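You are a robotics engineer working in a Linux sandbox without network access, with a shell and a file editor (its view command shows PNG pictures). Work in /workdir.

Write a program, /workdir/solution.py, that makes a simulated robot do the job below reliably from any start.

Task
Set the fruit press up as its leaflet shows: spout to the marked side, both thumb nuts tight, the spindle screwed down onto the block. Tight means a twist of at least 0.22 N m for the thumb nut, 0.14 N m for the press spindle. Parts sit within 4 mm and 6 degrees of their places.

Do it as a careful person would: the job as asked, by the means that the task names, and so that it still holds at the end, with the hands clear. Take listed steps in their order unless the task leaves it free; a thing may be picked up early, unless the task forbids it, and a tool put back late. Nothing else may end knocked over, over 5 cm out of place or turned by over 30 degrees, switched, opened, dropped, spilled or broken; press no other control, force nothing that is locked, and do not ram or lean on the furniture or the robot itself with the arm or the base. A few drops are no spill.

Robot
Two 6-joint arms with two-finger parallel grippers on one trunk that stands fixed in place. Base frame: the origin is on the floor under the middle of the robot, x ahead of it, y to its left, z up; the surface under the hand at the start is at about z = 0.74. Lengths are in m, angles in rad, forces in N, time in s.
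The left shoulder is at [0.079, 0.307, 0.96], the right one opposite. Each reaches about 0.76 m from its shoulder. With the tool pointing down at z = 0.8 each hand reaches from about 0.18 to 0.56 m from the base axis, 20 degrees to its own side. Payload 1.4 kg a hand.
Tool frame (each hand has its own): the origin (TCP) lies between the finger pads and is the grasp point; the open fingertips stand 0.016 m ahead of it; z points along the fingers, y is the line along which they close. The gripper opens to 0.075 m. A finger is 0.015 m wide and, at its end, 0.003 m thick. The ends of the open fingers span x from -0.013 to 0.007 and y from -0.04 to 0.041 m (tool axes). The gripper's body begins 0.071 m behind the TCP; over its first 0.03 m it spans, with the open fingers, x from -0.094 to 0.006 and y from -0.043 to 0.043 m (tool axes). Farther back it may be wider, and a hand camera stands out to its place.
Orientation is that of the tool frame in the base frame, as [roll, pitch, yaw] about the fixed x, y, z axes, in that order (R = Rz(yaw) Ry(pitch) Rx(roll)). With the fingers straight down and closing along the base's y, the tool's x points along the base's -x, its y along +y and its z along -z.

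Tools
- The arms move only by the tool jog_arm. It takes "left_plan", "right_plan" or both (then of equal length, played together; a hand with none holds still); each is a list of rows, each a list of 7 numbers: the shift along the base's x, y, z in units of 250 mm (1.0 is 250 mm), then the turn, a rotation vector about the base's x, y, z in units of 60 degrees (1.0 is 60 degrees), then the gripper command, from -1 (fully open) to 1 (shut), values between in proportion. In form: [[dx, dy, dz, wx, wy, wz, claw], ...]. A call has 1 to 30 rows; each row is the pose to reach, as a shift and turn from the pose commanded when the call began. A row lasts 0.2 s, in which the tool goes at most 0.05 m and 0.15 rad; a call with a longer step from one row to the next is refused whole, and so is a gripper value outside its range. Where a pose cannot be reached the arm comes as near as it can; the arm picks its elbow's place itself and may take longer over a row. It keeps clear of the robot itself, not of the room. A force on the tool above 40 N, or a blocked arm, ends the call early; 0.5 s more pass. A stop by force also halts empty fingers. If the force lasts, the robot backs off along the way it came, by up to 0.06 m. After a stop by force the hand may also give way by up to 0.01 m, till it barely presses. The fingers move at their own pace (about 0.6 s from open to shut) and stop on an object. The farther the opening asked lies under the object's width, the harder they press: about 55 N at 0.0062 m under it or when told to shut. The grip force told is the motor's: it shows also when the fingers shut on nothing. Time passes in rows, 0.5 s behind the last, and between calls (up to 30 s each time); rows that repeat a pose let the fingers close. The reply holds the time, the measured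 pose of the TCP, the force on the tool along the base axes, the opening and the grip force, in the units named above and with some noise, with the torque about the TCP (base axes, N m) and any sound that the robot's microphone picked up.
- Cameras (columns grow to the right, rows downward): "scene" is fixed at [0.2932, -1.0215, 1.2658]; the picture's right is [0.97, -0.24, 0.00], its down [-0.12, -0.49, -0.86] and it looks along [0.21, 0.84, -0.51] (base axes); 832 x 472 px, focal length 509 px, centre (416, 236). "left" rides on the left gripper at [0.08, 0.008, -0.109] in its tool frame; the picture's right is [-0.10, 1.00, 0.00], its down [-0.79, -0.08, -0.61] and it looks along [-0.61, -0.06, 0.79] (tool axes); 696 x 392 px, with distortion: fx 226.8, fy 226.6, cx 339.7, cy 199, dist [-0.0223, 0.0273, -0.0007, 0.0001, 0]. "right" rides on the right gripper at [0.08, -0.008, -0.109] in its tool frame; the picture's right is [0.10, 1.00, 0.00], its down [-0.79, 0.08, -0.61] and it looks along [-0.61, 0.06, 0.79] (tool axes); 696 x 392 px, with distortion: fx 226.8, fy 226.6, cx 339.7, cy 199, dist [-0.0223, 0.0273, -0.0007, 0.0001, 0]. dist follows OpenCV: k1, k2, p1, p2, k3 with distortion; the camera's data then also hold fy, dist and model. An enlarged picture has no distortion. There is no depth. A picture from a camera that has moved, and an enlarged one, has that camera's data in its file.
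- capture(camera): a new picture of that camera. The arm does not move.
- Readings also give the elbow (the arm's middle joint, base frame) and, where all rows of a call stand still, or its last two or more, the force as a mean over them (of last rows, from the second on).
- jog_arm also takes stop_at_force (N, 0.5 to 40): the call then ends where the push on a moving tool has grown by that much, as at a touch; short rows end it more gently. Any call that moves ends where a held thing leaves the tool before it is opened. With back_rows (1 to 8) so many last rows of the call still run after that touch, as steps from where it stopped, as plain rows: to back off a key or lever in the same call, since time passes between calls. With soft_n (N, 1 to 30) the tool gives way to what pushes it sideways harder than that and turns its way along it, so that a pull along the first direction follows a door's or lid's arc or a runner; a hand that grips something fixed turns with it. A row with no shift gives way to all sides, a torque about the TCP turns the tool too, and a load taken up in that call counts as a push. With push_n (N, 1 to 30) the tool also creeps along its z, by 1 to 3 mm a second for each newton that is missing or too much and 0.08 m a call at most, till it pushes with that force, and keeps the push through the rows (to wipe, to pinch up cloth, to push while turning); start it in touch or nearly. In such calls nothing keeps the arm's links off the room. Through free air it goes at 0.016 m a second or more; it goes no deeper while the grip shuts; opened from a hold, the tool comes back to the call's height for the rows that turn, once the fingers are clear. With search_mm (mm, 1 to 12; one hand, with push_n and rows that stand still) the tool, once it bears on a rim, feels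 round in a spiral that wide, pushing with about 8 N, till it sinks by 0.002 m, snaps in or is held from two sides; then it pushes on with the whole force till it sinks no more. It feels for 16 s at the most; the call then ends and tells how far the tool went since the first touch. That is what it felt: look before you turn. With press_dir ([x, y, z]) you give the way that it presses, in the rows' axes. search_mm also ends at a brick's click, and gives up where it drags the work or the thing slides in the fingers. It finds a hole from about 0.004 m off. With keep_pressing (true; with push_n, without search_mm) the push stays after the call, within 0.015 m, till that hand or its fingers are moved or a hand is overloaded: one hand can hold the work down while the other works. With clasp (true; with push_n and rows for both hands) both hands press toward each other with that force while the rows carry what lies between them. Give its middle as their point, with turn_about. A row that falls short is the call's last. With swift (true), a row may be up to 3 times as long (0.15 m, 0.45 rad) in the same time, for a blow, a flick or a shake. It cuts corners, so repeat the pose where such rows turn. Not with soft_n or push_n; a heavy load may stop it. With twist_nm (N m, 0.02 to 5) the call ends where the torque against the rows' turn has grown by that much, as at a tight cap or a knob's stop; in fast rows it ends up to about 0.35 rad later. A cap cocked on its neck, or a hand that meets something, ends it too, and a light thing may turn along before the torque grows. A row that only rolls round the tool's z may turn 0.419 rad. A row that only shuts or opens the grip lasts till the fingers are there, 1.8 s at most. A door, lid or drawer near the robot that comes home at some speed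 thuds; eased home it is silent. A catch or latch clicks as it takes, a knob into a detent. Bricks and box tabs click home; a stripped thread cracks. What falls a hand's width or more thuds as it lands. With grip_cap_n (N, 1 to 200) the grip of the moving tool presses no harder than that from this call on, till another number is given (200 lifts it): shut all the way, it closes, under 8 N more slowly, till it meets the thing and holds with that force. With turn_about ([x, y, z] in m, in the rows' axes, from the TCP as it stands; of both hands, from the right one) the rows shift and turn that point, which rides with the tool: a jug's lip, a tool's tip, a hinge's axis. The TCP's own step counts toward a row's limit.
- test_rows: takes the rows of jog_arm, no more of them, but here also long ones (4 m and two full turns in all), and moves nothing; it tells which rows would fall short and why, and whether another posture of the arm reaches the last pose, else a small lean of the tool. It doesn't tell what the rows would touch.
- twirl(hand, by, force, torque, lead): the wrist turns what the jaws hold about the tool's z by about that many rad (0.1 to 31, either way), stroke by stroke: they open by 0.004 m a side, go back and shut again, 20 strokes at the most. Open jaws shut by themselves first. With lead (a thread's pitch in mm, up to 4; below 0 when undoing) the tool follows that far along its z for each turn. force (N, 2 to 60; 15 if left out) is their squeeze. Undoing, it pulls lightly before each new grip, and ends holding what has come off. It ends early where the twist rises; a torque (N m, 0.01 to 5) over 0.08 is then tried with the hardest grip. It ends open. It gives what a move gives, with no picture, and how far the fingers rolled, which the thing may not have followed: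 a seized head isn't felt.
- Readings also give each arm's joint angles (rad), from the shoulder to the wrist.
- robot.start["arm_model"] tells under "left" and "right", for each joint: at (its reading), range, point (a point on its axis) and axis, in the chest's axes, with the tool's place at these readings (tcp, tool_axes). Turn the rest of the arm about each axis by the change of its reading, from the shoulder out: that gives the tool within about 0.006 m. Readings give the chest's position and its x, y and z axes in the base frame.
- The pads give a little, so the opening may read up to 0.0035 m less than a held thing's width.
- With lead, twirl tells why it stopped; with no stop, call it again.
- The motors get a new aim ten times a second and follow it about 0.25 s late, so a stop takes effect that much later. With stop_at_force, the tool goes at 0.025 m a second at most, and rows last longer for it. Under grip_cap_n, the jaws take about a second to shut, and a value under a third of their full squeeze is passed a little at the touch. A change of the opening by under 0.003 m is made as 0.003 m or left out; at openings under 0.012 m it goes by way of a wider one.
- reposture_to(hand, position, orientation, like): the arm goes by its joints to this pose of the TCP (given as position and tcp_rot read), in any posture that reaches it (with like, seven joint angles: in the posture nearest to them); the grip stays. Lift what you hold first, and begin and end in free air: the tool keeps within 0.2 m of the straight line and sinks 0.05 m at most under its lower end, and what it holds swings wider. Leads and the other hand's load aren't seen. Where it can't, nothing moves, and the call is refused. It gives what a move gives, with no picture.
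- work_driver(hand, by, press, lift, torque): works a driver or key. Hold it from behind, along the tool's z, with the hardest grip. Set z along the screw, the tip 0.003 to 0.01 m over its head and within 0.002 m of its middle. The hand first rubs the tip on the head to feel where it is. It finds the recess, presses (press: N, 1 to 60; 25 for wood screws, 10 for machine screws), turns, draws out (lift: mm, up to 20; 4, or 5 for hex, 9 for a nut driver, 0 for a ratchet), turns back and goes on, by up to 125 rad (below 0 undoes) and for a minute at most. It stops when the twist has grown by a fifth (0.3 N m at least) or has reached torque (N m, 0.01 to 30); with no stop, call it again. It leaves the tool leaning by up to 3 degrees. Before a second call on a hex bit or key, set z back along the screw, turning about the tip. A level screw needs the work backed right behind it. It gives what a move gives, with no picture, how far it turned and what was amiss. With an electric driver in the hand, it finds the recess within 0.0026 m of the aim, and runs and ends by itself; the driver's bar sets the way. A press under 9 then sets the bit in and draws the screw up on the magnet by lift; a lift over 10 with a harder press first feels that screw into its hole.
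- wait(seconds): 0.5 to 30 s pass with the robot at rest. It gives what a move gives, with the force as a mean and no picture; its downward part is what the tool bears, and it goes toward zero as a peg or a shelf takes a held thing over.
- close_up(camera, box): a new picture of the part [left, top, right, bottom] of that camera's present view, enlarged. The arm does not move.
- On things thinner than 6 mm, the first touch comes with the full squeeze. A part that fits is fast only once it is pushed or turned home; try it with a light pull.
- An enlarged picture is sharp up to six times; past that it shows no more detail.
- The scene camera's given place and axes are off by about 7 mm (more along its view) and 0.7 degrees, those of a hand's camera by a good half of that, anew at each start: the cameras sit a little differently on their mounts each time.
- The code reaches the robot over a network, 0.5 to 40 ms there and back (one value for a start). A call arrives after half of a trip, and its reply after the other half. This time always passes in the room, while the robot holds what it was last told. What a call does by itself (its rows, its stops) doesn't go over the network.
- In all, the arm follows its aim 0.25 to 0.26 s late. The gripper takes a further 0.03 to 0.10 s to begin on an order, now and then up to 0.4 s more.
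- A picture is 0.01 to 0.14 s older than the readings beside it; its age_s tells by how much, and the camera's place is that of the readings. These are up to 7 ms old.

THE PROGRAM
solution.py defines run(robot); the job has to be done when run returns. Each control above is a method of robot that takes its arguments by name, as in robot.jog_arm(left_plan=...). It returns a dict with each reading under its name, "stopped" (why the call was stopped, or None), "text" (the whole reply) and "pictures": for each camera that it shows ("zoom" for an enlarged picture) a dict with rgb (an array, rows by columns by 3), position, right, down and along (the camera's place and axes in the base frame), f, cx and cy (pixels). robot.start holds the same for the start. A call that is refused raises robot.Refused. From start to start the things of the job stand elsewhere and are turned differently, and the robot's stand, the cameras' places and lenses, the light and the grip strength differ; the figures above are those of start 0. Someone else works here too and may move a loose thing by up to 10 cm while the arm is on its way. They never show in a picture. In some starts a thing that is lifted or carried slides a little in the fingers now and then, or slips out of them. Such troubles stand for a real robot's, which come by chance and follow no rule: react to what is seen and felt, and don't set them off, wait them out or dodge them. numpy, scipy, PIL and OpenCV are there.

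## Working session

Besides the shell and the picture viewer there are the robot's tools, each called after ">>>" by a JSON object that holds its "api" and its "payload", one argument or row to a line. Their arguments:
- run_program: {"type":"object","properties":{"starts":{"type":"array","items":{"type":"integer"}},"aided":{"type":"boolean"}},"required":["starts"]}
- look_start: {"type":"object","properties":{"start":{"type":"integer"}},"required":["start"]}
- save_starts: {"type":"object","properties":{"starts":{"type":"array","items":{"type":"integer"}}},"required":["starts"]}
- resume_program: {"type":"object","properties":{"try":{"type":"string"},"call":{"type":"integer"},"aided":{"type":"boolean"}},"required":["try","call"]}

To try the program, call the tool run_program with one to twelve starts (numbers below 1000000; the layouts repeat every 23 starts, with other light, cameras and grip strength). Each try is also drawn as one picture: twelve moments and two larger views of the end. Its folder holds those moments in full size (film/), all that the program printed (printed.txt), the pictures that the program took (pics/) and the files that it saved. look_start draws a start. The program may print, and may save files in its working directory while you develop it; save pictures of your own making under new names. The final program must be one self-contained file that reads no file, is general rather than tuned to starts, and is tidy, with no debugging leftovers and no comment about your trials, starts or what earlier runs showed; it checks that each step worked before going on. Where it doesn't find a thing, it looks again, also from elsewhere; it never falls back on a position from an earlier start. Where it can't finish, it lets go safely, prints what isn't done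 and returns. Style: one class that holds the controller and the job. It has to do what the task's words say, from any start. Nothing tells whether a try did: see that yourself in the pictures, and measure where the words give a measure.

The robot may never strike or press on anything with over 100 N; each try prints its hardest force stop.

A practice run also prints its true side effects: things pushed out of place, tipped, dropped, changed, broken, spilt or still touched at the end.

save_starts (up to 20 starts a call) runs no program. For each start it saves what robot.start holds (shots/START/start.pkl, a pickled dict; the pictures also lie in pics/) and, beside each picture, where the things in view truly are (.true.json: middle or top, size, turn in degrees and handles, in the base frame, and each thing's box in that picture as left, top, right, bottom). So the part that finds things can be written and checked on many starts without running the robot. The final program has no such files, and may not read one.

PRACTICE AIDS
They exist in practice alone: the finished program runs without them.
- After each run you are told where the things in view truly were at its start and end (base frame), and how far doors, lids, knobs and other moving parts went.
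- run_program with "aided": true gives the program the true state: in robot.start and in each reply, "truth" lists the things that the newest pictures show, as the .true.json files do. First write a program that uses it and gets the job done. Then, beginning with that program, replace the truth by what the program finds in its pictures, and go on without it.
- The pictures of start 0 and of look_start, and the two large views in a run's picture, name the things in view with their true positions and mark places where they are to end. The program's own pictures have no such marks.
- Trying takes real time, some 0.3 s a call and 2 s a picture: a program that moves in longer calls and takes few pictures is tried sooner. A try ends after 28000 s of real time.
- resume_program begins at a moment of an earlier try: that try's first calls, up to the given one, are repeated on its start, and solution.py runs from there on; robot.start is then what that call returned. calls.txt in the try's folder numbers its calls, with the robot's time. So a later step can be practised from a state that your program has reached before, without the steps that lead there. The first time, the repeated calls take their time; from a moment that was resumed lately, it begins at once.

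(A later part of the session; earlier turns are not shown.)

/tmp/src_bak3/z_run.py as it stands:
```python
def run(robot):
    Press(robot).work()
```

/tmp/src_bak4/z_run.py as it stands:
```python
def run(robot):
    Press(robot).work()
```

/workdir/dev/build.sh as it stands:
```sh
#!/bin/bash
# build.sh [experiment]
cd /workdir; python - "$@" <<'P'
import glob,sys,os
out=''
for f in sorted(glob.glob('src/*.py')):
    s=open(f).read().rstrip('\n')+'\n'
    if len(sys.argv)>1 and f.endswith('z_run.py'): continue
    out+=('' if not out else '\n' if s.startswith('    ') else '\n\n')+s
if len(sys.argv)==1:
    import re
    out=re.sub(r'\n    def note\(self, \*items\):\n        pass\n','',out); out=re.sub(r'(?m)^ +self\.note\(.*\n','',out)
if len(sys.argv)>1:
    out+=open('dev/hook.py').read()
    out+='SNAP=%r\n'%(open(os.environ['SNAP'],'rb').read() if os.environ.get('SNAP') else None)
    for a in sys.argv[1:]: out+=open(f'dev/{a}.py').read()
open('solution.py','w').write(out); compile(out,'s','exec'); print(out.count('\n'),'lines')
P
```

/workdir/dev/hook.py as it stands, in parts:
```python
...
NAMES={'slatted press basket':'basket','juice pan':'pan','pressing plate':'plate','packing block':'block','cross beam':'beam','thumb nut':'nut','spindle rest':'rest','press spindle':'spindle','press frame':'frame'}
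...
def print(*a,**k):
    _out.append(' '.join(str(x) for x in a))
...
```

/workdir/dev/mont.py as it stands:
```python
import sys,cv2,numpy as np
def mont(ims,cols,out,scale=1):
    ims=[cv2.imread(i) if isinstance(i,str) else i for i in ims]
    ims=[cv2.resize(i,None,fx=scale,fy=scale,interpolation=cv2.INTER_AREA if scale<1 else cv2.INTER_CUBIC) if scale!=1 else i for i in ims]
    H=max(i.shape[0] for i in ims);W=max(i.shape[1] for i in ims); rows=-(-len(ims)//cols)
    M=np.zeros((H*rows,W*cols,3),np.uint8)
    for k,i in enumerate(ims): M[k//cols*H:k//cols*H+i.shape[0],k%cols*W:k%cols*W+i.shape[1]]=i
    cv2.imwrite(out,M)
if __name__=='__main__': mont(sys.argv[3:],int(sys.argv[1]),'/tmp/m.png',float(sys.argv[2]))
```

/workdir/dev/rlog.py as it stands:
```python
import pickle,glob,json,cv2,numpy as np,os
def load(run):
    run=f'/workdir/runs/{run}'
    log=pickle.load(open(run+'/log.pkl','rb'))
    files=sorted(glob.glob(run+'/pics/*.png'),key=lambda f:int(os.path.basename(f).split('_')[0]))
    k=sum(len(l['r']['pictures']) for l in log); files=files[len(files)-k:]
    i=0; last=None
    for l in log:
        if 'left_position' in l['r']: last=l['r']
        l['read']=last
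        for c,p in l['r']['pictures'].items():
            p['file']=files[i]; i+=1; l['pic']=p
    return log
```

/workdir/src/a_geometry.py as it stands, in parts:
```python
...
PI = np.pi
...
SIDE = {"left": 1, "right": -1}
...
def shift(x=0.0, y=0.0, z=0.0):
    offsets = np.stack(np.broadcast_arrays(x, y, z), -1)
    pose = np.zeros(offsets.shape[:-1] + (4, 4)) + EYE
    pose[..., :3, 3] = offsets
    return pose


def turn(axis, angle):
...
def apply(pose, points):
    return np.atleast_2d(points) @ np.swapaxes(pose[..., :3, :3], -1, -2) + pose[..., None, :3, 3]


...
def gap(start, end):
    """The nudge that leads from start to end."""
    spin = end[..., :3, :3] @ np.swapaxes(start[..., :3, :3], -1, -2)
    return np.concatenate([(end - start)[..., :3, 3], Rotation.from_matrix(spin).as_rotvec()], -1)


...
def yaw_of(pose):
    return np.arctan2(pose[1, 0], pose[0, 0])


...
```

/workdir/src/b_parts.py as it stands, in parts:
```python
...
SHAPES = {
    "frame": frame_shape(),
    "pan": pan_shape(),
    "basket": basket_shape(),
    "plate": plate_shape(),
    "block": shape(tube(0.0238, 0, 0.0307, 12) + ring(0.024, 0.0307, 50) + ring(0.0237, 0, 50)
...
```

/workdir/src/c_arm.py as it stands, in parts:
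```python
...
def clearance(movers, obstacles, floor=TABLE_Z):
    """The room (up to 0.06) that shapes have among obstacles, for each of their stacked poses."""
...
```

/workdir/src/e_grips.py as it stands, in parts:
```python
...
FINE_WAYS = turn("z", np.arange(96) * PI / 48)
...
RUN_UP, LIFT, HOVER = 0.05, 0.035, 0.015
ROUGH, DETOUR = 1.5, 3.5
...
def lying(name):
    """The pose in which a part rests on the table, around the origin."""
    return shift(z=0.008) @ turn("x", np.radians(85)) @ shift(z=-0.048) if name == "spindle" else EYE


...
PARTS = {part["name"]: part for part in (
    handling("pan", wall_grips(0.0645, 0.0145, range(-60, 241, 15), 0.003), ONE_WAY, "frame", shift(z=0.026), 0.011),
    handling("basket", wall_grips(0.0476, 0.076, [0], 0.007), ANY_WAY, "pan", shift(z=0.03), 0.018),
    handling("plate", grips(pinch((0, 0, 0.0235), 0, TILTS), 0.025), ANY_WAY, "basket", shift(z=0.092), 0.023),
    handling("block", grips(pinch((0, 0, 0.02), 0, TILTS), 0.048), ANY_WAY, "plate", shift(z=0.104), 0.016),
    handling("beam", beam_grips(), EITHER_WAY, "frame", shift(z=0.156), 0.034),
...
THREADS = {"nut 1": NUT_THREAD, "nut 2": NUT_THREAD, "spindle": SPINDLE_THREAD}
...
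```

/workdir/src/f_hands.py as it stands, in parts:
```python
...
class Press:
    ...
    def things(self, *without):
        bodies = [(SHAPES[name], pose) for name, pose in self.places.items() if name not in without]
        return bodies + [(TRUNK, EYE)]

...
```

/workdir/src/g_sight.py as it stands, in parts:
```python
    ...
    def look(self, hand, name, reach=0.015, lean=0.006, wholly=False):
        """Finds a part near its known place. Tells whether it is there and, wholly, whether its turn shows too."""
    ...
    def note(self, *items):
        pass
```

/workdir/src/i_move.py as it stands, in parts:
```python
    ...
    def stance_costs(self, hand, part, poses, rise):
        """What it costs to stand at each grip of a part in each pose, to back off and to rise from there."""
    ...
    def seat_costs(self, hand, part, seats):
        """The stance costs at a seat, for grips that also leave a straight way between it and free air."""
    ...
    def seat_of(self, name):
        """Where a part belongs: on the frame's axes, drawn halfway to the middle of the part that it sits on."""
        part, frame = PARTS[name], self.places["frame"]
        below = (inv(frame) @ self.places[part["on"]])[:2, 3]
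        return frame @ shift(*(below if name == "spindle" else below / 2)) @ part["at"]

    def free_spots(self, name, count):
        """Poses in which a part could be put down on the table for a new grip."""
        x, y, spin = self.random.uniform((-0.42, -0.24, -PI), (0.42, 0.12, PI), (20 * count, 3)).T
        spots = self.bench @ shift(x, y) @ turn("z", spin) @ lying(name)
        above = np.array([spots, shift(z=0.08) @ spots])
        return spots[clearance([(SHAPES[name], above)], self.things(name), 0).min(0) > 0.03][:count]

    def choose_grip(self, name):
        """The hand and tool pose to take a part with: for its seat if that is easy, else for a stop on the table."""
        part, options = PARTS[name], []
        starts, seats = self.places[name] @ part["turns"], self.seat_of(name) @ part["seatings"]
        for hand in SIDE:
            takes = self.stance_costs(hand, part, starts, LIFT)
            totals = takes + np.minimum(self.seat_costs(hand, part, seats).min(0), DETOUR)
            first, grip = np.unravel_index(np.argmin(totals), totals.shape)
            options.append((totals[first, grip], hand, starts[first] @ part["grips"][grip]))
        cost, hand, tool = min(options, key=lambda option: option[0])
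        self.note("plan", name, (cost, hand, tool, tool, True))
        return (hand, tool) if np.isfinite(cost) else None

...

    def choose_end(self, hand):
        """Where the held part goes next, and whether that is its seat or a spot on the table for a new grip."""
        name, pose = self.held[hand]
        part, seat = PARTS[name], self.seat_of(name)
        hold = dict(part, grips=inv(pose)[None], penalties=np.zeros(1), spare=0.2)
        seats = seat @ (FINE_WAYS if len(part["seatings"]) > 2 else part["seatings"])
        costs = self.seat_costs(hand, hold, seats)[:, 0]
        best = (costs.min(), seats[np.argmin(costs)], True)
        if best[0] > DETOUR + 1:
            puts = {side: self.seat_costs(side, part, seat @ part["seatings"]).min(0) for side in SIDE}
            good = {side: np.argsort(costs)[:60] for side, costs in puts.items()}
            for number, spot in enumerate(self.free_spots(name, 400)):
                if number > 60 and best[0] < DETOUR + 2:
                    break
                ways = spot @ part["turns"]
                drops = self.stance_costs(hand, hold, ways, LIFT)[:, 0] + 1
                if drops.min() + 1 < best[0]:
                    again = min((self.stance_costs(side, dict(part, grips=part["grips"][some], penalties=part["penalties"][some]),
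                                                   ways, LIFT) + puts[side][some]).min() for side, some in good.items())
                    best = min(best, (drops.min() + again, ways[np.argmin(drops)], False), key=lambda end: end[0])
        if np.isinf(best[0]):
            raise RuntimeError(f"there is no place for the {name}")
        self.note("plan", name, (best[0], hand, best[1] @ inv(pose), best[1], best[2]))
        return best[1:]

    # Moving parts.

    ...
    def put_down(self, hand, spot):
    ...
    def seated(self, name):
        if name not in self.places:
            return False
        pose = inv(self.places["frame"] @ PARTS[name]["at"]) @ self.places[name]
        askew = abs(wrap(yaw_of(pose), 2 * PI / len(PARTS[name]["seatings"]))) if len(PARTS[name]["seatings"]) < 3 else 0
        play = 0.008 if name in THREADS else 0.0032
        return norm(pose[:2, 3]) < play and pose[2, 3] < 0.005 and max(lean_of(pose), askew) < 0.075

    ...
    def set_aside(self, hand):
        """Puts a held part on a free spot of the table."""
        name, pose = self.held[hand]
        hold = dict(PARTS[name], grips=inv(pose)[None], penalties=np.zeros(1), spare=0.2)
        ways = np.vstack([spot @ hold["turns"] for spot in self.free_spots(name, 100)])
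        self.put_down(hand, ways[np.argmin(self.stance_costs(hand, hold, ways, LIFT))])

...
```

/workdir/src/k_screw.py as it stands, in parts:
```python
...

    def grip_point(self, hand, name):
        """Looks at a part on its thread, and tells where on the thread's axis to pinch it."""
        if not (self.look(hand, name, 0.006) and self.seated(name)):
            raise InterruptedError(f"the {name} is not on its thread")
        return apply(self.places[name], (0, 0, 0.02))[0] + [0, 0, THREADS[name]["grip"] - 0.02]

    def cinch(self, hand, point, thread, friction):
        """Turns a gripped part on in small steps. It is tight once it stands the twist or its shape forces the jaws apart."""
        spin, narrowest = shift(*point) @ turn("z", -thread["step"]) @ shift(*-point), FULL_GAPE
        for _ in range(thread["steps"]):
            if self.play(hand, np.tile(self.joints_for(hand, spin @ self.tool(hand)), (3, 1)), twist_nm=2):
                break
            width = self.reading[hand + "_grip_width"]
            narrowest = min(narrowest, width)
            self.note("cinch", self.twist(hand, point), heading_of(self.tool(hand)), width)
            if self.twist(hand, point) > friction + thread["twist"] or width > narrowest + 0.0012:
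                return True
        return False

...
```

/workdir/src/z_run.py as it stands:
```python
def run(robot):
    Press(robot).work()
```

```bash
cd /workdir; cat > dev/sub.py <<'E'
def sub(f,a,b):
    f='/workdir/src/'+f; s=open(f).read(); assert s.count(a)==1,(f,a,s.count(a)); open(f,'w').write(s.replace(a,b))
def between(f,a,b,new):
    f='/workdir/src/'+f; s=open(f).read(); assert s.count(a)==1,(f,a,s.count(a)); i=s.index(a); j=s.index(b,i+1) if b else len(s); open(f,'w').write(s[:i]+new+s[j:])
E
cd dev; python - <<'E'
from sub import *
between('k_screw.py','    def grip_point(','    def cinch(','''    def grip_point(self, hand, name):
        """Looks at a part on its thread, and tells where on the thread's axis to pinch it."""
        found = self.look(hand, name, 0.006)
        foot = apply(self.places[name], (0, 0, 0.02))[0] - [0, 0, 0.02]
        self.places[name] = shift(*foot) @ turn("z", yaw_of(self.places[name]))
        if not (found and self.seated(name)):
            raise InterruptedError(f"the {name} is not on its thread")
        return foot + [0, 0, THREADS[name]["grip"]]

''')
between('i_move.py','    def free_spots(','    def choose_grip(','''    def free_spots(self, name, count):
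        """Those of so many random poses on the table in which a part could be put down."""
        x, y, spin = self.random.uniform((-0.42, -0.24, -PI), (0.42, 0.12, PI), (count, 3)).T
        spots = self.bench @ shift(x, y) @ turn("z", spin) @ lying(name)
        above = np.array([spots, shift(z=0.08) @ spots])
        return spots[clearance([(SHAPES[name], above)], self.things(name), 0).min(0) > 0.03]

    def in_hand(self, hand):
        """How the held part is handled: by the one grip that it has, with less to spare."""
        name, pose = self.held[hand]
        return dict(PARTS[name], grips=inv(pose)[None], penalties=np.zeros(1), spare=0.2)

''')
between('i_move.py','    def choose_end(','    # Moving parts.','''    def choose_stop(self, hand):
        """The cost and the pose of the best stop on the table for a new grip. Every other trial is near the best."""
        hold = self.in_hand(hand)
        part, spots = PARTS[hold["name"]], self.free_spots(hold["name"], 5000)
        seats, regrips = self.seat_of(part["name"]) @ part["seatings"], []
        for side in SIDE:
            puts = self.seat_costs(side, part, seats).min(0)
            good = np.argsort(puts)[:60]
            regrips.append((side, dict(part, grips=part["grips"][good], penalties=part["penalties"][good]), puts[good]))
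        cost, stop, centre = np.inf, None, None
        for trial in range(min(len(spots), 600)):
            if trial > 160 and cost < DETOUR + 2:
                break
            near = trial % 2 and trial > 60 and stop is not None
            index = np.argmin(norm(gap(centre, spots) * [1, 1, 0, 0, 0, 0.1], axis=1)) if near else 0
            spot, spots = spots[index], np.delete(spots, index, 0)
            ways = spot @ part["turns"]
            drops = self.stance_costs(hand, hold, ways, LIFT)[:, 0] + 1
            if drops.min() + 1 < cost:
                again = min((self.stance_costs(side, some, ways, LIFT) + puts).min() for side, some, puts in regrips)
                if drops.min() + again < cost:
                    cost, stop, centre = drops.min() + again, ways[np.argmin(drops)], spot
        return cost, stop

    def choose_end(self, hand):
        """Where the held part goes next, and whether that is its seat or a stop on the table."""
        hold = self.in_hand(hand)
        seats = self.seat_of(hold["name"]) @ (FINE_WAYS if len(hold["seatings"]) > 2 else hold["seatings"])
        costs = self.seat_costs(hand, hold, seats)[:, 0]
        options = [(costs.min(), seats[np.argmin(costs)], True)]
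        if costs.min() > DETOUR + 1:
            options.append((*self.choose_stop(hand), False))
        cost, end, final = min(options, key=lambda option: option[0])
        if np.isinf(cost):
            raise RuntimeError(f"there is no place for the {hold['name']}")
        self.note("plan", hold["name"], (cost, hand, end @ hold["grips"][0], end, final))
        return end, final

''')
between('i_move.py','''        name, pose = self.held[hand]
        hold = dict(PARTS[name], grips''','        self.put_down(hand, ways','''        hold = self.in_hand(hand)
        ways = np.vstack(self.free_spots(hold["name"], 300)[:, None] @ hold["turns"])
''')
E
(OMP_NUM_THREADS=1 python t11.py 0 1 2 3 4 5 6 7 8 9 > /tmp/p1.txt &  OMP_NUM_THREADS=1 python t11.py 10 11 12 13 14 15 16 17 18 19 > /tmp/p2.txt; wait); cat /tmp/p1.txt /tmp/p2.txt | cut -c1-330
```

```text
0 y0.21 pan:l4.3/10 (3.9) r2.2/40 (1.3)  basket:r1.0/10 (0.7)  plate:r1.3/40 (0.8)  block:l2.1/50 (1.5)  beam:r6.8/12 (3.8) r2.2/20 (1.3)  nut 1:r1.9/30 (0.9) Sr50/130/2.0  nut 2:r1.7/30 (0.8) Sr50/130/1.9  spindle:r3.1/5 (1.2) Sr50/105/1.7  32
1 y0.21 pan:l2.3/45 (1.4)  basket:r1.0/30 (0.6)  plate:l1.6/45 (1.0)  block:r1.8/40 (1.1)  beam:TOW2.3 r7.0/12 (3.8) r2.1/20 (1.2)  nut 1:r2.0/40 (0.9) Sr50/110/2.2  nut 2:r1.8/30 (0.8) Sr45/130/1.9  spindle:r3.0/5 (1.2) Sr50/105/1.7  41
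2 y0.21 pan:l4.2/40 (3.3)  basket:r0.9/40 (0.6)  plate:l1.4/40 (0.9)  block:r1.8/40 (1.2)  beam:r2.3/50 (1.0)  nut 1:l2.1/50 (0.8) Sl50/130/2.0  nut 2:r1.9/30 (0.9) Sr50/130/2.0  spindle:r3.1/5 (1.2) Sl50/105/2.0  19
3 y0.21 pan:l3.5/30 (1.8)  basket:r1.0/45 (0.6)  plate:l1.3/30 (0.9)  block:l2.0/50 (1.2)  beam:r2.7/45 (1.5)  nut 1:l2.0/50 (0.8) Sl50/130/1.9  nut 2:r1.9/40 (0.9) Sr50/110/2.1  spindle:r5.1/20 (5.0) r2.8/5 (1.2) Sl50/105/1.8  29
4 y0.21 pan:l2.3/45 (1.4)  basket:r0.9/40 (0.6)  plate:l1.6/45 (1.0)  block:r1.7/40 (1.1)  beam:r7.4/12 (3.8) r2.1/20 (1.2)  nut 1:r1.9/40 (0.9) Sr50/110/2.2  nut 2:r1.8/30 (0.8) Sr45/130/1.9  spindle:r2.8/5 (1.2) Sr50/105/1.7  29
5 y0.22 pan:l1.8/10 (1.1)  basket:l2.5/50 (0.8)  plate:l1.6/10 (1.0)  block:l1.7/10 (1.2)  beam:l2.1/45 (0.8)  nut 1:l1.8/30 (0.8) Sl10/150/1.8  nut 2:l1.8/40 (0.8) Sl40/130/1.9  spindle:l4.0/35 (1.2) Sl40/105/1.7  21
6 y0.32 pan:r2.3/40 (1.3)  basket:r1.0/10 (0.7)  plate:r1.5/40 (0.8)  block:r2.0/50 (1.2)  beam:r4.6/20 (2.0)  nut 1:r1.9/30 (0.9) Sr50/130/2.0  nut 2:r1.7/30 (0.8) Sr50/130/1.9  spindle:r7.0/48 (4.8) l2.7/5 (1.2) Sr50/105/1.7  30
7 y0.21 pan:l2.9/45 (1.4)  basket:r1.0/45 (0.6)  plate:l1.6/50 (0.9)  block:l1.9/45 (1.2)  beam:r2.2/20 (1.2)  nut 1:r2.0/45 (0.9) Sl50/110/2.1  nut 2:r1.8/30 (0.8) Sr50/130/1.9  spindle:r2.8/5 (1.2) Sr50/105/1.8  15
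8 y0.21 pan:r2.5/30 (1.7)  basket:r1.1/30 (0.7)  plate:r1.9/50 (0.9)  block:r2.0/45 (1.2)  beam:r3.5/20 (1.9)  nut 1:r1.8/40 (0.8) Sr45/130/1.9  nut 2:r1.8/40 (0.8) Sr40/130/1.9  spindle:r5.1/5 (5.0) r2.9/25 (1.2) Sr45/105/1.7  24
9 y0.21 pan:r2.8/30 (1.7)  basket:r1.0/10 (0.7)  plate:l1.7/50 (1.1)  block:r1.8/40 (1.2)  beam:r2.3/45 (1.1)  nut 1:r1.9/30 (0.9) Sr50/130/2.0  nut 2:r1.8/30 (0.8) Sr50/130/1.9  spindle:r5.6/45 (5.1) r2.9/5 (1.2) Sr50/105/1.7  26
10 y0.21 pan:l4.3/0 (4.1) r2.5/50 (1.4)  basket:r1.0/10 (0.7)  plate:l1.7/50 (1.1)  block:r1.7/30 (1.2)  beam:r6.9/12 (3.8) r2.2/20 (1.3)  nut 1:r1.9/30 (0.9) Sr50/130/2.0  nut 2:r1.7/30 (0.8) Sr50/130/1.9  spindle:r5.2/11 (4.6) r2.8/5 (1.2) Sr50/105/1.7  50
11 y0.21 pan:l2.4/40 (1.3)  basket:r0.9/40 (0.6)  plate:l1.4/40 (0.9)  block:l1.8/45 (1.2)  beam:l2.5/50 (1.0)  nut 1:r2.1/50 (0.9) Sl50/130/2.0  nut 2:r1.8/30 (0.9) Sr50/130/2.0  spindle:r3.5/5 (1.4) Sl50/105/2.0  18
12 y0.21 pan:r3.0/20 (2.2)  basket:r1.0/40 (0.6)  plate:r1.3/30 (0.8)  block:r1.7/20 (1.2)  beam:TOW5.1 l6.1/50 (4.8) r2.6/10 (1.7)  nut 1:r1.8/30 (0.8) Sr45/130/1.9  nut 2:r1.7/30 (0.8) Sr40/130/1.9  spindle:r6.4/48 (5.2) r3.0/25 (1.2) Sr45/105/1.7  55
13 y0.21 pan:l2.3/40 (1.4)  basket:r0.9/40 (0.6)  plate:l1.6/45 (1.0)  block:l2.1/50 (1.3)  beam:r7.4/23 (1.1)  nut 1:r2.0/40 (0.9) Sr50/110/2.2  nut 2:r1.8/30 (0.8) Sr45/130/1.9  spindle:r3.3/5 (1.5) Sr50/105/1.7  17
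14 y0.22 pan:l2.3/40 (1.3)  basket:r1.1/10 (0.8)  plate:l1.5/40 (0.9)  block:l2.1/50 (1.2)  beam:r2.7/20 (1.5)  nut 1:r2.0/45 (0.9) Sl50/110/2.1  nut 2:r1.8/30 (0.8) Sr50/130/1.9  spindle:r5.4/30 (4.8) r2.8/5 (1.2) Sr50/105/1.8  27
15 y0.21 pan:r2.8/40 (1.3)  basket:r1.1/10 (0.7)  plate:r1.5/45 (0.9)  block:l2.0/50 (1.3)  beam:TOW0.9 r7.0/12 (3.8) r2.1/20 (1.2)  nut 1:r1.9/40 (0.9) Sr50/110/2.2  nut 2:r1.8/30 (0.8) Sr45/130/1.9  spindle:r4.3/5 (1.5) Sr50/105/1.7  29
16 y0.21 pan:l2.3/40 (1.3)  basket:r1.0/40 (0.6)  plate:l1.6/30 (0.9)  block:l1.8/40 (1.2)  beam:r2.3/50 (1.0)  nut 1:r2.1/50 (0.9) Sl50/130/2.0  nut 2:r1.9/30 (0.9) Sr50/130/2.0  spindle:r5.4/45 (5.0) r2.8/5 (1.2) Sr50/105/2.0  28
17 y0.21 pan:l2.3/40 (1.4)  basket:r1.0/40 (0.6)  plate:l1.6/45 (1.0)  block:l1.9/50 (1.3)  beam:TOW3.3 r6.7/7 (5.0) r3.2/30 (1.8)  nut 1:r2.1/50 (1.0) Sl50/110/2.4  nut 2:r1.9/40 (0.9) Sr50/110/2.1  spindle:r3.2/25 (1.1) Sr50/105/2.1  25
18 y0.21 pan:l2.8/40 (1.7)  basket:r0.9/40 (0.6)  plate:l1.5/40 (0.9)  block:l1.9/45 (1.2)  beam:r2.4/40 (1.1)  nut 1:r2.0/45 (0.9) Sl50/110/2.1  nut 2:r1.8/30 (0.8) Sr50/130/1.9  spindle:r4.3/35 (1.3) Sr50/105/1.8  16
19 y0.21 pan:l2.2/40 (1.3)  basket:r1.2/50 (0.6)  plate:l1.4/40 (0.9)  block:l1.9/40 (1.2)  beam:r4.9/30 (5.3) l3.2/30 (1.8)  nut 1:l2.1/50 (0.8) Sl50/110/2.1  nut 2:r2.0/45 (0.9) Sr50/110/2.4  spindle:r2.7/5 (1.2) Sl50/105/2.1  21
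```

```bash
cd /workdir; dev/build.sh devp e10
```

```text
1933 lines
```

>>> {"api": "run_program", "payload": {
  "starts": [46,37,58,26,47,49,50,52,53,54,55,56],
  "aided": true
}}

```text
start 46: the program ran to its end; ended at 1660 s after 1178 calls; force stops 0; side effects: none; picture: runs/024_start46/film.png
truly, at the start (base frame, m): juice pan middle [0.585, 0.087, 0.751], turned 95.0 degrees; slatted press basket middle [0.268, -0.245, 0.782], turned 64.0 degrees; pressing plate middle [0.386, 0.117, 0.754], turned 71.0 degrees; packing block middle [0.557, 0.216, 0.756], turned -173.0 degrees; cross beam middle [0.598, -0.392, 0.751], turned 86.0 degrees; thumb nut middle [0.458, -0.339, 0.793], turned -67.0 degrees; thumb nut middle [0.478, -0.385, 0.793], turned -67.0 degrees; press spindle middle [0.401, -0.564, 0.748], turned 15.0 degrees; spindle rest middle [0.48, -0.39, 0.761], turned -67.0 degrees
truly, at the end (base frame, m): juice pan middle [0.479, -0.152, 0.777], turned -90.0 degrees; slatted press basket middle [0.496, -0.151, 0.812], turned -93.0 degrees; pressing plate middle [0.496, -0.15, 0.846], turned 16.0 degrees; packing block middle [0.495, -0.15, 0.86], turned 140.0 degrees; cross beam middle [0.494, -0.151, 0.907], turned -90.0 degrees; thumb nut middle [0.495, -0.238, 0.929], turned 29.0 degrees; thumb nut middle [0.495, -0.062, 0.929], turned 97.0 degrees; press spindle middle [0.494, -0.151, 0.925], turned 75.0 degrees; spindle rest middle [0.48, -0.39, 0.761], turned -67.0 degrees; clay seedling pot middle [0.05, 0.705, 0.964], turned 0.0 degrees; press frame middle [0.495, -0.15, 0.833], turned -90.0 degrees
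The press is set up.
real 2326 sim 1659.5 calls 1178 in calls 2155

start 37: the program ran to its end; ended at 1681 s after 1152 calls; force stops 0; side effects: none; picture: runs/024_start37/film.png
truly, at the start (base frame, m): juice pan middle [0.48, 0.215, 0.751], turned 20.0 degrees; slatted press basket middle [0.246, -0.236, 0.782], turned -101.0 degrees; pressing plate middle [0.401, 0.387, 0.754], turned -93.0 degrees; packing block middle [0.669, 0.071, 0.756], turned 76.0 degrees; cross beam middle [0.578, -0.302, 0.751], turned 115.0 degrees; thumb nut middle [0.378, -0.355, 0.793], turned -84.0 degrees; thumb nut middle [0.383, -0.404, 0.793], turned -84.0 degrees; press spindle middle [0.587, -0.495, 0.748], turned 163.0 degrees; press frame middle [0.495, -0.05, 0.833], turned -90.0 degrees; spindle rest middle [0.384, -0.409, 0.761], turned -84.0 degrees
truly, at the end (base frame, m): juice pan middle [0.48, -0.05, 0.777], turned -90.0 degrees; slatted press basket middle [0.496, -0.05, 0.812], turned 116.0 degrees; pressing plate middle [0.495, -0.05, 0.846], turned 156.0 degrees; packing block middle [0.494, -0.051, 0.86], turned 78.0 degrees; cross beam middle [0.496, -0.051, 0.907], turned -90.0 degrees; thumb nut middle [0.495, 0.038, 0.929], turned 118.0 degrees; thumb nut middle [0.495, -0.138, 0.929], turned -8.0 degrees; press spindle middle [0.496, -0.051, 0.925], turned 86.0 degrees; spindle rest middle [0.384, -0.409, 0.761], turned -84.0 degrees
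Trying again: the pan is not where it was
The press is set up.
real 2323 sim 1681.1 calls 1152 in calls 2131

start 58: the program ran to its end; ended at 1545 s after 1050 calls; force stops 0; side effects: none; picture: runs/024_start58/film.png
truly, at the start (base frame, m): juice pan middle [0.493, -0.011, 0.751], turned 94.0 degrees; slatted press basket middle [0.319, -0.383, 0.782], turned -12.0 degrees; pressing plate middle [0.334, 0.12, 0.754], turned 88.0 degrees; packing block middle [0.311, -0.024, 0.756], turned 129.0 degrees; cross beam middle [0.632, -0.149, 0.751], turned 97.0 degrees; thumb nut middle [0.483, -0.47, 0.793], turned -107.0 degrees; thumb nut middle [0.468, -0.518, 0.793], turned -107.0 degrees; press spindle middle [0.555, -0.73, 0.748], turned -166.0 degrees; press frame middle [0.495, -0.25, 0.833], turned -90.0 degrees; spindle rest middle [0.467, -0.523, 0.761], turned -107.0 degrees
truly, at the end (base frame, m): juice pan middle [0.481, -0.25, 0.777], turned -90.0 degrees; slatted press basket middle [0.496, -0.25, 0.812], turned 122.0 degrees; pressing plate middle [0.495, -0.25, 0.846], turned 31.0 degrees; packing block middle [0.495, -0.25, 0.86], turned -1.0 degrees; cross beam middle [0.494, -0.251, 0.907], turned -90.0 degrees; thumb nut middle [0.495, -0.162, 0.929], turned 64.0 degrees; thumb nut middle [0.495, -0.338, 0.929], turned -13.0 degrees; press spindle middle [0.494, -0.251, 0.925], turned 64.0 degrees; press frame middle [0.495, -0.25, 0.833], turned -90.0 degrees; clay seedling pot middle [-0.1, 0.605, 0.964], turned 0.0 degrees; spindle rest middle [0.467, -0.523, 0.761], turned -107.0 degrees
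The press is set up.
real 2171 sim 1545.2 calls 1050 in calls 1969

start 26: the program ran to its end; ended at 728 s after 576 calls; force stops 0; side effects: none; picture: runs/024_start26/film.png
truly, at the start (base frame, m): juice pan middle [0.295, 0.297, 0.751], turned 125.0 degrees; slatted press basket middle [0.572, -0.16, 0.782], turned -126.0 degrees; pressing plate middle [0.453, 0.484, 0.754], turned -131.0 degrees; packing block middle [0.704, 0.29, 0.756], turned 38.0 degrees; cross beam middle [0.603, -0.337, 0.751], turned 173.0 degrees; thumb nut middle [0.346, -0.253, 0.793], turned -75.0 degrees; thumb nut middle [0.359, -0.302, 0.793], turned -75.0 degrees; press spindle middle [0.252, -0.03, 0.748], turned -115.0 degrees; spindle rest middle [0.36, -0.306, 0.761], turned -75.0 degrees; press frame middle [0.495, 0.05, 0.833], turned -90.0 degrees
truly, at the end (base frame, m): juice pan middle [0.478, 0.051, 0.777], turned -90.0 degrees; slatted press basket middle [0.494, 0.05, 0.812], turned -110.0 degrees; pressing plate middle [0.495, 0.051, 0.846], turned -148.0 degrees; packing block middle [0.657, 0.247, 0.764], turned 19.0 degrees; cross beam middle [0.603, -0.337, 0.751], turned 173.0 degrees; thumb nut middle [0.346, -0.253, 0.793], turned -75.0 degrees; thumb nut middle [0.359, -0.302, 0.793], turned -75.0 degrees; press spindle middle [0.252, -0.03, 0.748], turned -115.0 degrees; spindle rest middle [0.36, -0.306, 0.761], turned -75.0 degrees
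Trying again: stopped in row 7 (left hand): the held thing left the tool; the commanded pose is now the measured one
Giving up: the block is not to be found. Not done: block, beam, nut 1, nut 2, spindle.
real 961 sim 728.1 calls 576 in calls 841

start 47: the program ran to its end; ended at 1586 s after 1071 calls; force stops 0; side effects: none; picture: runs/024_start47/film.png
truly, at the start (base frame, m): juice pan middle [0.594, 0.182, 0.751], turned -115.0 degrees; slatted press basket middle [0.315, -0.275, 0.782], turned -157.0 degrees; pressing plate middle [0.391, 0.279, 0.754], turned -104.0 degrees; packing block middle [0.257, 0.062, 0.756], turned 93.0 degrees; cross beam middle [0.659, -0.235, 0.751], turned -84.0 degrees; thumb nut middle [0.331, -0.389, 0.793], turned -74.0 degrees; thumb nut middle [0.345, -0.437, 0.793], turned -74.0 degrees; press spindle middle [0.467, -0.442, 0.748], turned 36.0 degrees; press frame middle [0.495, -0.1, 0.833], turned -90.0 degrees; spindle rest middle [0.346, -0.442, 0.761], turned -74.0 degrees
truly, at the end (base frame, m): juice pan middle [0.479, -0.099, 0.777], turned -90.0 degrees; slatted press basket middle [0.495, -0.099, 0.812], turned -31.0 degrees; pressing plate middle [0.496, -0.099, 0.846], turned 168.0 degrees; packing block middle [0.495, -0.099, 0.86], turned -8.0 degrees; cross beam middle [0.496, -0.101, 0.907], turned -90.0 degrees; thumb nut middle [0.495, -0.188, 0.929], turned -10.0 degrees; thumb nut middle [0.495, -0.012, 0.929], turned 151.0 degrees; press spindle middle [0.496, -0.101, 0.925], turned 84.0 degrees; spindle rest middle [0.346, -0.442, 0.761], turned -74.0 degrees; press frame middle [0.495, -0.1, 0.833], turned -90.0 degrees
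The press is set up.
real 2197 sim 1586.4 calls 1071 in calls 2003

start 49: the program ran to its end; ended at 1571 s after 1070 calls; force stops 0; side effects: none; picture: runs/024_start49/film.png
truly, at the start (base frame, m): juice pan middle [0.295, 0.297, 0.751], turned 125.0 degrees; slatted press basket middle [0.572, -0.16, 0.782], turned -126.0 degrees; pressing plate middle [0.453, 0.484, 0.754], turned -131.0 degrees; packing block middle [0.704, 0.29, 0.756], turned 38.0 degrees; cross beam middle [0.603, -0.337, 0.751], turned 173.0 degrees; thumb nut middle [0.346, -0.253, 0.793], turned -75.0 degrees; thumb nut middle [0.359, -0.302, 0.793], turned -75.0 degrees; press spindle middle [0.252, -0.03, 0.748], turned -115.0 degrees; spindle rest middle [0.36, -0.306, 0.761], turned -75.0 degrees; press frame middle [0.495, 0.05, 0.833], turned -90.0 degrees
truly, at the end (base frame, m): juice pan middle [0.479, 0.05, 0.777], turned -90.0 degrees; slatted press basket middle [0.496, 0.05, 0.812], turned -138.0 degrees; pressing plate middle [0.496, 0.05, 0.846], turned -147.0 degrees; packing block middle [0.497, 0.05, 0.86], turned 34.0 degrees; cross beam middle [0.495, 0.049, 0.907], turned -90.0 degrees; thumb nut middle [0.495, 0.138, 0.929], turned 36.0 degrees; thumb nut middle [0.495, -0.038, 0.929], turned -9.0 degrees; press spindle middle [0.495, 0.049, 0.925], turned 110.0 degrees; spindle rest middle [0.36, -0.306, 0.761], turned -75.0 degrees
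Trying again: the basket is not where it was
The press is set up.
real 2178 sim 1570.8 calls 1070 in calls 1984

start 50: the program ran to its end; ended at 1539 s after 1077 calls; force stops 0; side effects: none; picture: runs/024_start50/film.png
truly, at the start (base frame, m): juice pan middle [0.544, 0.128, 0.751], turned -102.0 degrees; slatted press basket middle [0.403, -0.308, 0.782], turned -73.0 degrees; pressing plate middle [0.465, 0.358, 0.754], turned 38.0 degrees; packing block middle [0.389, 0.068, 0.756], turned 151.0 degrees; cross beam middle [0.621, -0.428, 0.751], turned 65.0 degrees; thumb nut middle [0.488, -0.434, 0.793], turned -87.0 degrees; thumb nut middle [0.49, -0.484, 0.793], turned -87.0 degrees; press spindle middle [0.344, -0.46, 0.748], turned 156.0 degrees; press frame middle [0.495, -0.1, 0.833], turned -90.0 degrees; spindle rest middle [0.49, -0.489, 0.761], turned -87.0 degrees; clay seedling pot middle [0.05, 0.755, 0.964], turned 0.0 degrees
truly, at the end (base frame, m): juice pan middle [0.479, -0.1, 0.777], turned -90.0 degrees; slatted press basket middle [0.496, -0.1, 0.812], turned 16.0 degrees; pressing plate middle [0.496, -0.1, 0.846], turned 45.0 degrees; packing block middle [0.495, -0.1, 0.86], turned 93.0 degrees; cross beam middle [0.496, -0.1, 0.907], turned 90.0 degrees; thumb nut middle [0.495, -0.188, 0.929], turned -6.0 degrees; thumb nut middle [0.495, -0.012, 0.929], turned 105.0 degrees; press spindle middle [0.496, -0.1, 0.925], turned 80.0 degrees; spindle rest middle [0.49, -0.489, 0.761], turned -87.0 degrees; press frame middle [0.495, -0.1, 0.833], turned -90.0 degrees
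Trying again: stopped in row 6 (left hand): the held thing left the tool; the commanded pose is now the measured one
Trying again: stopped in row 6 (left hand): the held thing left the tool; the commanded pose is now the measured one
The press is set up.
real 2135 sim 1539.1 calls 1077 in calls 1968

start 52: the program ran to its end; ended at 1738 s after 1282 calls; force stops 0; side effects: none; picture: runs/024_start52/film.png
truly, at the start (base frame, m): juice pan middle [0.504, 0.068, 0.751], turned -95.0 degrees; slatted press basket middle [0.252, -0.273, 0.782], turned -149.0 degrees; pressing plate middle [0.318, 0.24, 0.754], turned 2.0 degrees; packing block middle [0.475, 0.192, 0.756], turned 83.0 degrees; cross beam middle [0.53, -0.468, 0.751], turned 92.0 degrees; thumb nut middle [0.461, -0.357, 0.793], turned -89.0 degrees; thumb nut middle [0.462, -0.407, 0.793], turned -89.0 degrees; press spindle middle [0.758, -0.42, 0.748], turned -47.0 degrees; spindle rest middle [0.462, -0.412, 0.761], turned -89.0 degrees; press frame middle [0.495, -0.15, 0.833], turned -90.0 degrees
truly, at the end (base frame, m): juice pan middle [0.479, -0.149, 0.777], turned -90.0 degrees; slatted press basket middle [0.495, -0.149, 0.812], turned 55.0 degrees; pressing plate middle [0.495, -0.15, 0.846], turned -70.0 degrees; packing block middle [0.496, -0.15, 0.86], turned 20.0 degrees; cross beam middle [0.495, -0.151, 0.907], turned -90.0 degrees; thumb nut middle [0.495, -0.062, 0.929], turned -12.0 degrees; thumb nut middle [0.495, -0.238, 0.929], turned 27.0 degrees; press spindle middle [0.495, -0.151, 0.925], turned 71.0 degrees; spindle rest middle [0.461, -0.412, 0.761], turned -90.0 degrees; clay seedling pot middle [0.05, 0.705, 0.964], turned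 0.0 degrees; press frame middle [0.495, -0.15, 0.833], turned -90.0 degrees
The press is set up.
real 2378 sim 1737.8 calls 1282 in calls 2175

start 53: the program ran to its end; ended at 1455 s after 1053 calls; force stops 0; side effects: none; picture: runs/024_start53/film.png
truly, at the start (base frame, m): juice pan middle [0.347, 0.274, 0.751], turned -144.0 degrees; slatted press basket middle [0.636, -0.26, 0.782], turned -4.0 degrees; pressing plate middle [0.654, 0.144, 0.754], turned 164.0 degrees; packing block middle [0.548, 0.255, 0.756], turned -6.0 degrees; cross beam middle [0.314, -0.312, 0.751], turned 67.0 degrees; thumb nut middle [0.436, -0.406, 0.793], turned -99.0 degrees; thumb nut middle [0.428, -0.455, 0.793], turned -99.0 degrees; press spindle middle [0.495, -0.304, 0.748], turned -4.0 degrees; press frame middle [0.495, -0.05, 0.833], turned -90.0 degrees; spindle rest middle [0.427, -0.46, 0.761], turned -99.0 degrees
truly, at the end (base frame, m): juice pan middle [0.481, -0.05, 0.777], turned -90.0 degrees; slatted press basket middle [0.495, -0.05, 0.812], turned 10.0 degrees; pressing plate middle [0.495, -0.05, 0.846], turned 143.0 degrees; packing block middle [0.494, -0.049, 0.86], turned 4.0 degrees; cross beam middle [0.496, -0.049, 0.907], turned 90.0 degrees; thumb nut middle [0.495, -0.138, 0.929], turned 100.0 degrees; thumb nut middle [0.495, 0.038, 0.929], turned -4.0 degrees; press spindle middle [0.496, -0.049, 0.925], turned 93.0 degrees; spindle rest middle [0.427, -0.46, 0.761], turned -99.0 degrees
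The press is set up.
real 2071 sim 1454.9 calls 1053 in calls 1919

start 54: the program ran to its end; ended at 1511 s after 1079 calls; force stops 0; side effects: none; picture: runs/024_start54/film.png
truly, at the start (base frame, m): juice pan middle [0.475, 0.018, 0.751], turned -35.0 degrees; slatted press basket middle [0.297, -0.26, 0.782], turned 83.0 degrees; pressing plate middle [0.477, 0.22, 0.754], turned -2.0 degrees; packing block middle [0.624, -0.11, 0.756], turned 50.0 degrees; cross beam middle [0.552, -0.547, 0.751], turned 93.0 degrees; thumb nut middle [0.455, -0.615, 0.793], turned -88.0 degrees; thumb nut middle [0.457, -0.665, 0.793], turned -88.0 degrees; press spindle middle [0.43, -0.423, 0.748], turned -124.0 degrees; press frame middle [0.495, -0.25, 0.833], turned -90.0 degrees
truly, at the end (base frame, m): juice pan middle [0.478, -0.251, 0.777], turned -90.0 degrees; slatted press basket middle [0.495, -0.251, 0.812], turned -34.0 degrees; pressing plate middle [0.495, -0.25, 0.846], turned -18.0 degrees; packing block middle [0.494, -0.25, 0.86], turned 34.0 degrees; cross beam middle [0.494, -0.25, 0.907], turned -90.0 degrees; thumb nut middle [0.495, -0.162, 0.929], turned 68.0 degrees; thumb nut middle [0.495, -0.338, 0.929], turned 49.0 degrees; press spindle middle [0.494, -0.25, 0.925], turned 55.0 degrees; press frame middle [0.495, -0.25, 0.833], turned -90.0 degrees
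The press is set up.
real 2168 sim 1510.9 calls 1079 in calls 2009

start 55: the program ran to its end; ended at 1510 s after 1023 calls; force stops 0; side effects: none; picture: runs/024_start55/film.png
truly, at the start (base frame, m): juice pan middle [0.295, 0.127, 0.751], turned -79.0 degrees; slatted press basket middle [0.25, -0.23, 0.782], turned -106.0 degrees; pressing plate middle [0.53, 0.309, 0.754], turned 117.0 degrees; packing block middle [0.447, 0.06, 0.756], turned 72.0 degrees; cross beam middle [0.564, -0.457, 0.751], turned -55.0 degrees; thumb nut middle [0.374, -0.361, 0.793], turned -60.0 degrees; thumb nut middle [0.399, -0.404, 0.793], turned -60.0 degrees; press spindle middle [0.543, -0.681, 0.748], turned 115.0 degrees; spindle rest middle [0.402, -0.409, 0.761], turned -60.0 degrees; press frame middle [0.495, -0.15, 0.833], turned -90.0 degrees
truly, at the end (base frame, m): juice pan middle [0.48, -0.149, 0.777], turned -90.0 degrees; slatted press basket middle [0.497, -0.15, 0.812], turned 87.0 degrees; pressing plate middle [0.495, -0.151, 0.846], turned 112.0 degrees; packing block middle [0.495, -0.15, 0.86], turned 80.0 degrees; cross beam middle [0.496, -0.15, 0.907], turned 90.0 degrees; thumb nut middle [0.495, -0.238, 0.929], turned 127.0 degrees; thumb nut middle [0.495, -0.062, 0.929], turned 139.0 degrees; press spindle middle [0.496, -0.15, 0.925], turned 75.0 degrees; spindle rest middle [0.402, -0.409, 0.761], turned -60.0 degrees; clay seedling pot middle [0.05, 0.705, 0.964], turned 0.0 degrees; press frame middle [0.495, -0.15, 0.833], turned -90.0 degrees
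The press is set up.
real 2126 sim 1510.0 calls 1023 in calls 1963

start 56: the program ran to its end; ended at 1637 s after 1134 calls; force stops 0; side effects: none; picture: runs/024_start56/film.png
truly, at the start (base frame, m): juice pan middle [0.541, 0.076, 0.751], turned 2.0 degrees; slatted press basket middle [0.276, -0.263, 0.782], turned 148.0 degrees; pressing plate middle [0.474, 0.251, 0.754], turned 99.0 degrees; packing block middle [0.378, 0.053, 0.756], turned 78.0 degrees; cross beam middle [0.582, -0.466, 0.751], turned -112.0 degrees; thumb nut middle [0.412, -0.455, 0.793], turned -105.0 degrees; thumb nut middle [0.399, -0.503, 0.793], turned -105.0 degrees; press spindle middle [0.372, -0.601, 0.748], turned 82.0 degrees; press frame middle [0.495, -0.15, 0.833], turned -90.0 degrees; spindle rest middle [0.398, -0.508, 0.761], turned -105.0 degrees
truly, at the end (base frame, m): juice pan middle [0.479, -0.15, 0.777], turned -90.0 degrees; slatted press basket middle [0.495, -0.151, 0.812], turned -3.0 degrees; pressing plate middle [0.495, -0.15, 0.846], turned 114.0 degrees; packing block middle [0.494, -0.15, 0.86], turned 63.0 degrees; cross beam middle [0.494, -0.151, 0.907], turned -90.0 degrees; thumb nut middle [0.495, -0.238, 0.929], turned -3.0 degrees; thumb nut middle [0.495, -0.062, 0.929], turned -11.0 degrees; press spindle middle [0.494, -0.151, 0.925], turned 70.0 degrees; spindle rest middle [0.397, -0.507, 0.761], turned -106.0 degrees; press frame middle [0.495, -0.15, 0.833], turned -90.0 degrees
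Trying again: stopped in row 3 (left hand): the held thing left the tool; the commanded pose is now the measured one
Trying again: stopped in row 6 (right hand): the held thing left the tool; the commanded pose is now the measured one
The press is set up.
real 2249 sim 1637.0 calls 1134 in calls 2066
```

```bash
cd /workdir/dev; cat > sl.py <<'E'
from lib import *
for d in sorted(glob.glob('../runs/0[12]*_start*')):
    if not os.path.exists(d+'/log.pkl') or os.path.basename(d)<sys.argv[1]: continue
    L=pickle.load(open(d+'/log.pkl','rb')); X=None
    for i,l in enumerate(L):
        r=l['r']
        if l['extra']: X=l['extra']
        if l['name']=='jog_arm' and 'left the tool' in (r['stopped'] or '') and 'twist_nm' not in l['args']:
            h='left' if 'left_plan' in l['args'] else 'right'
            nm=X['held'][h][0] if X['held'][h] else next((k['fit'][0] for k in L[i::-1] if k.get('fit')),'?')
            aft=[t for k in L[i+1:i+25] for t in k['r'].get('truth') or [] if NAMES.get(t['name'])==nm.split()[0]]
            aft=sorted(aft[-2:],key=lambda t:norm(np.array(t['centre'][:2])-r[h+'_position'][:2]))
            print(os.path.basename(d),l['n'],nm,r['stopped'][11:17],'of',len(l['args'][h+'_plan']),'z',round(r[h+'_position'][2]-.74,3),[(round(t['centre'][2]-.74,3),t['tilt'],round(norm(np.array(t['centre'][:2])-r[h+'_position'][:2]),2)) for t in aft[:1]])
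E
OMP_NUM_THREADS=1 python sl.py 012; grep -B8 -A14 "left the tool" ../runs/024_start26/dev.txt | cut -c1-140 | head -30
```

```text
013_start2 115 beam row 6  of 18 z 0.127 []
015_start3 805 spindle row 4  of 4 z 0.229 [(0.21, 26, np.float64(0.05))]
015_start6 899 spindle row 2  of 3 z 0.233 [(0.185, 0, np.float64(0.02))]
015_start6 902 spindle row 5  of 13 z 0.269 []
015_start7 632 spindle row 3  of 3 z 0.061 [(0.281, 1, np.float64(0.03))]
015_start7 847 spindle row 3  of 3 z 0.234 [(0.185, 0, np.float64(0.02))]
015_start7 850 spindle row 4  of 15 z 0.253 []
018_start17 283 plate row 7  of 18 z 0.101 [(0.195, 0, np.float64(0.21))]
018_start8 361 beam row 7  of 25 z 0.155 [(0.235, 4, np.float64(0.16))]
018_start9 124 pan row 6  of 6 z 0.06 [(0.011, 0, np.float64(0.09))]
018_start9 219 basket row 13 of 30 z 0.142 [(0.042, 0, np.float64(0.02))]
019_start1 408 beam row 6  of 6 z 0.056 [(0.043, 14, np.float64(0.02))]
019_start1 459 beam row 6  of 9 z 0.189 [(0.011, 0, np.float64(0.02))]
019_start1 479 beam row 6  of 6 z 0.056 [(0.011, 0, np.float64(0.01))]
019_start1 499 beam row 6  of 6 z 0.055 [(0.212, 0, np.float64(0.22))]
019_start17 260 plate row 6  of 18 z 0.13 [(0.112, 1, np.float64(0.22))]
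019_start4 871 spindle row 4  of 4 z 0.057 [(0.285, 4, np.float64(0.33))]
019_start7 381 plate row 1  of 13 z 0.072 [(0.228, 1, np.float64(0.24))]
021_start1 105 beam row 1  of 2 z 0.038 [(0.011, 0, np.float64(0.03))]
021_start1 120 beam row 2  of 2 z 0.04 [(0.011, 0, np.float64(0.03))]
021_start1 135 beam row 1  of 2 z 0.039 [(0.011, 0, np.float64(0.06))]
021_start1 152 beam row 2  of 13 z 0.04 [(0.011, 0, np.float64(0.06))]
021_start1 167 beam row 1  of 2 z 0.039 [(0.011, 0, np.float64(0.06))]
021_start15 118 beam row 6  of 6 z 0.054 [(0.047, 1, np.float64(0.01))]
022_start35 218 basket row 6  of 6 z 0.122 [(0.192, 1, np.float64(0.13))]
022_start35 304 plate row 3  of 16 z 0.117 [(0.28, 0, np.float64(0.26))]
022_start38 1018 spindle row 1  of 22 z 0.061 [(0.043, 85, np.float64(0.02))]
022_start42 435 beam row 6  of 6 z 0.078 [(0.318, 3, np.float64(0.3))]
022_start42 1088 spindle row 6  of 6 z 0.055 [(0.422, 5, np.float64(0.2))]
023_start34 1059 spindle row 6  of 21 z 0.092 [(0.009, 85, np.float64(0.05))]
024_start26 359 block row 7  of 16 z 0.177 [(0.024, 90, np.float64(0.06))]
024_start50 256 plate row 6  of 6 z 0.06 [(0.014, 0, np.float64(0.01))]
024_start50 276 plate row 6  of 6 z 0.065 [(0.049, 0, np.float64(0.01))]
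024_start56 317 plate row 3  of 3 z 0.063 [(0.2, 0, np.float64(0.27))]
024_start56 488 beam row 6  of 16 z 0.176 [(0.046, 0, np.float64(0.03))]
[350 390s] lead left False 0.0016
[351 390s] lead left False 0.0026
[352 391s] lead left False 0.0016
[353 392s] lead left False 0.0028
[355 394s] took left block 0.0464
[356 396s] lead left True 0.0101
[358 397s] hold left block 0.76 [0.5, -1.1, 0.2, -0.0, 0.6, 0.0] 
[358 397s] plan block left cost 1.3 final tilt 50 heading -7 at 
  [359] stopped: stopped in row 7 (left hand): the held thing left the tool; the commanded pose is now the measured one
  [359] text: heard: thud
Trying again: stopped in row 7 (left hand): the held thing left the tool; the commanded pose is now the measured one
[365 411s] scan left block 0.25 0.94 [0.6649 0.2461 0.7406] 
[369 419s] scan right block 0.23 1.0 [0.6597 0.2544 0.7349] 
[372 421s] scan left block 0.24 1.0 [0.6567 0.2454 0.7372] 
[375 425s] scan right block 0.25 0.9 [0.6667 0.2523 0.7415] 
[376 425s] scan right block 0.23 0.83 [ 0.344  -0.2942  0.7817] 
[379 427s] scan left block 0.2 1.0 [0.6555 0.2485 0.7394] 
[382 429s] scan right block 0.29 1.0 [0.6611 0.2541 0.7394] 
[385 431s] scan left block 0.2 1.0 [0.6523 0.2491 0.7398] 
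[388 433s] scan right block 0.23 1.0 [0.6615 0.2557 0.737 ] 
[391 436s] scan left block 0.19 1.0 [0.661  0.2445 0.7371] 
[394 438s] scan right block 0.25 0.82 [ 0.3384 -0.2628  0.7811] 
[395 438s] scan right block 0.23 1.0 [ 0.1626 -0.6555  0.7382] 
[398 441s] scan left block 0.2 1.0 [0.6572 0.2482 0.7389] 
[403 446s] scan left block 0.18 1.0 [0.657  0.2491 0.7384] 
```

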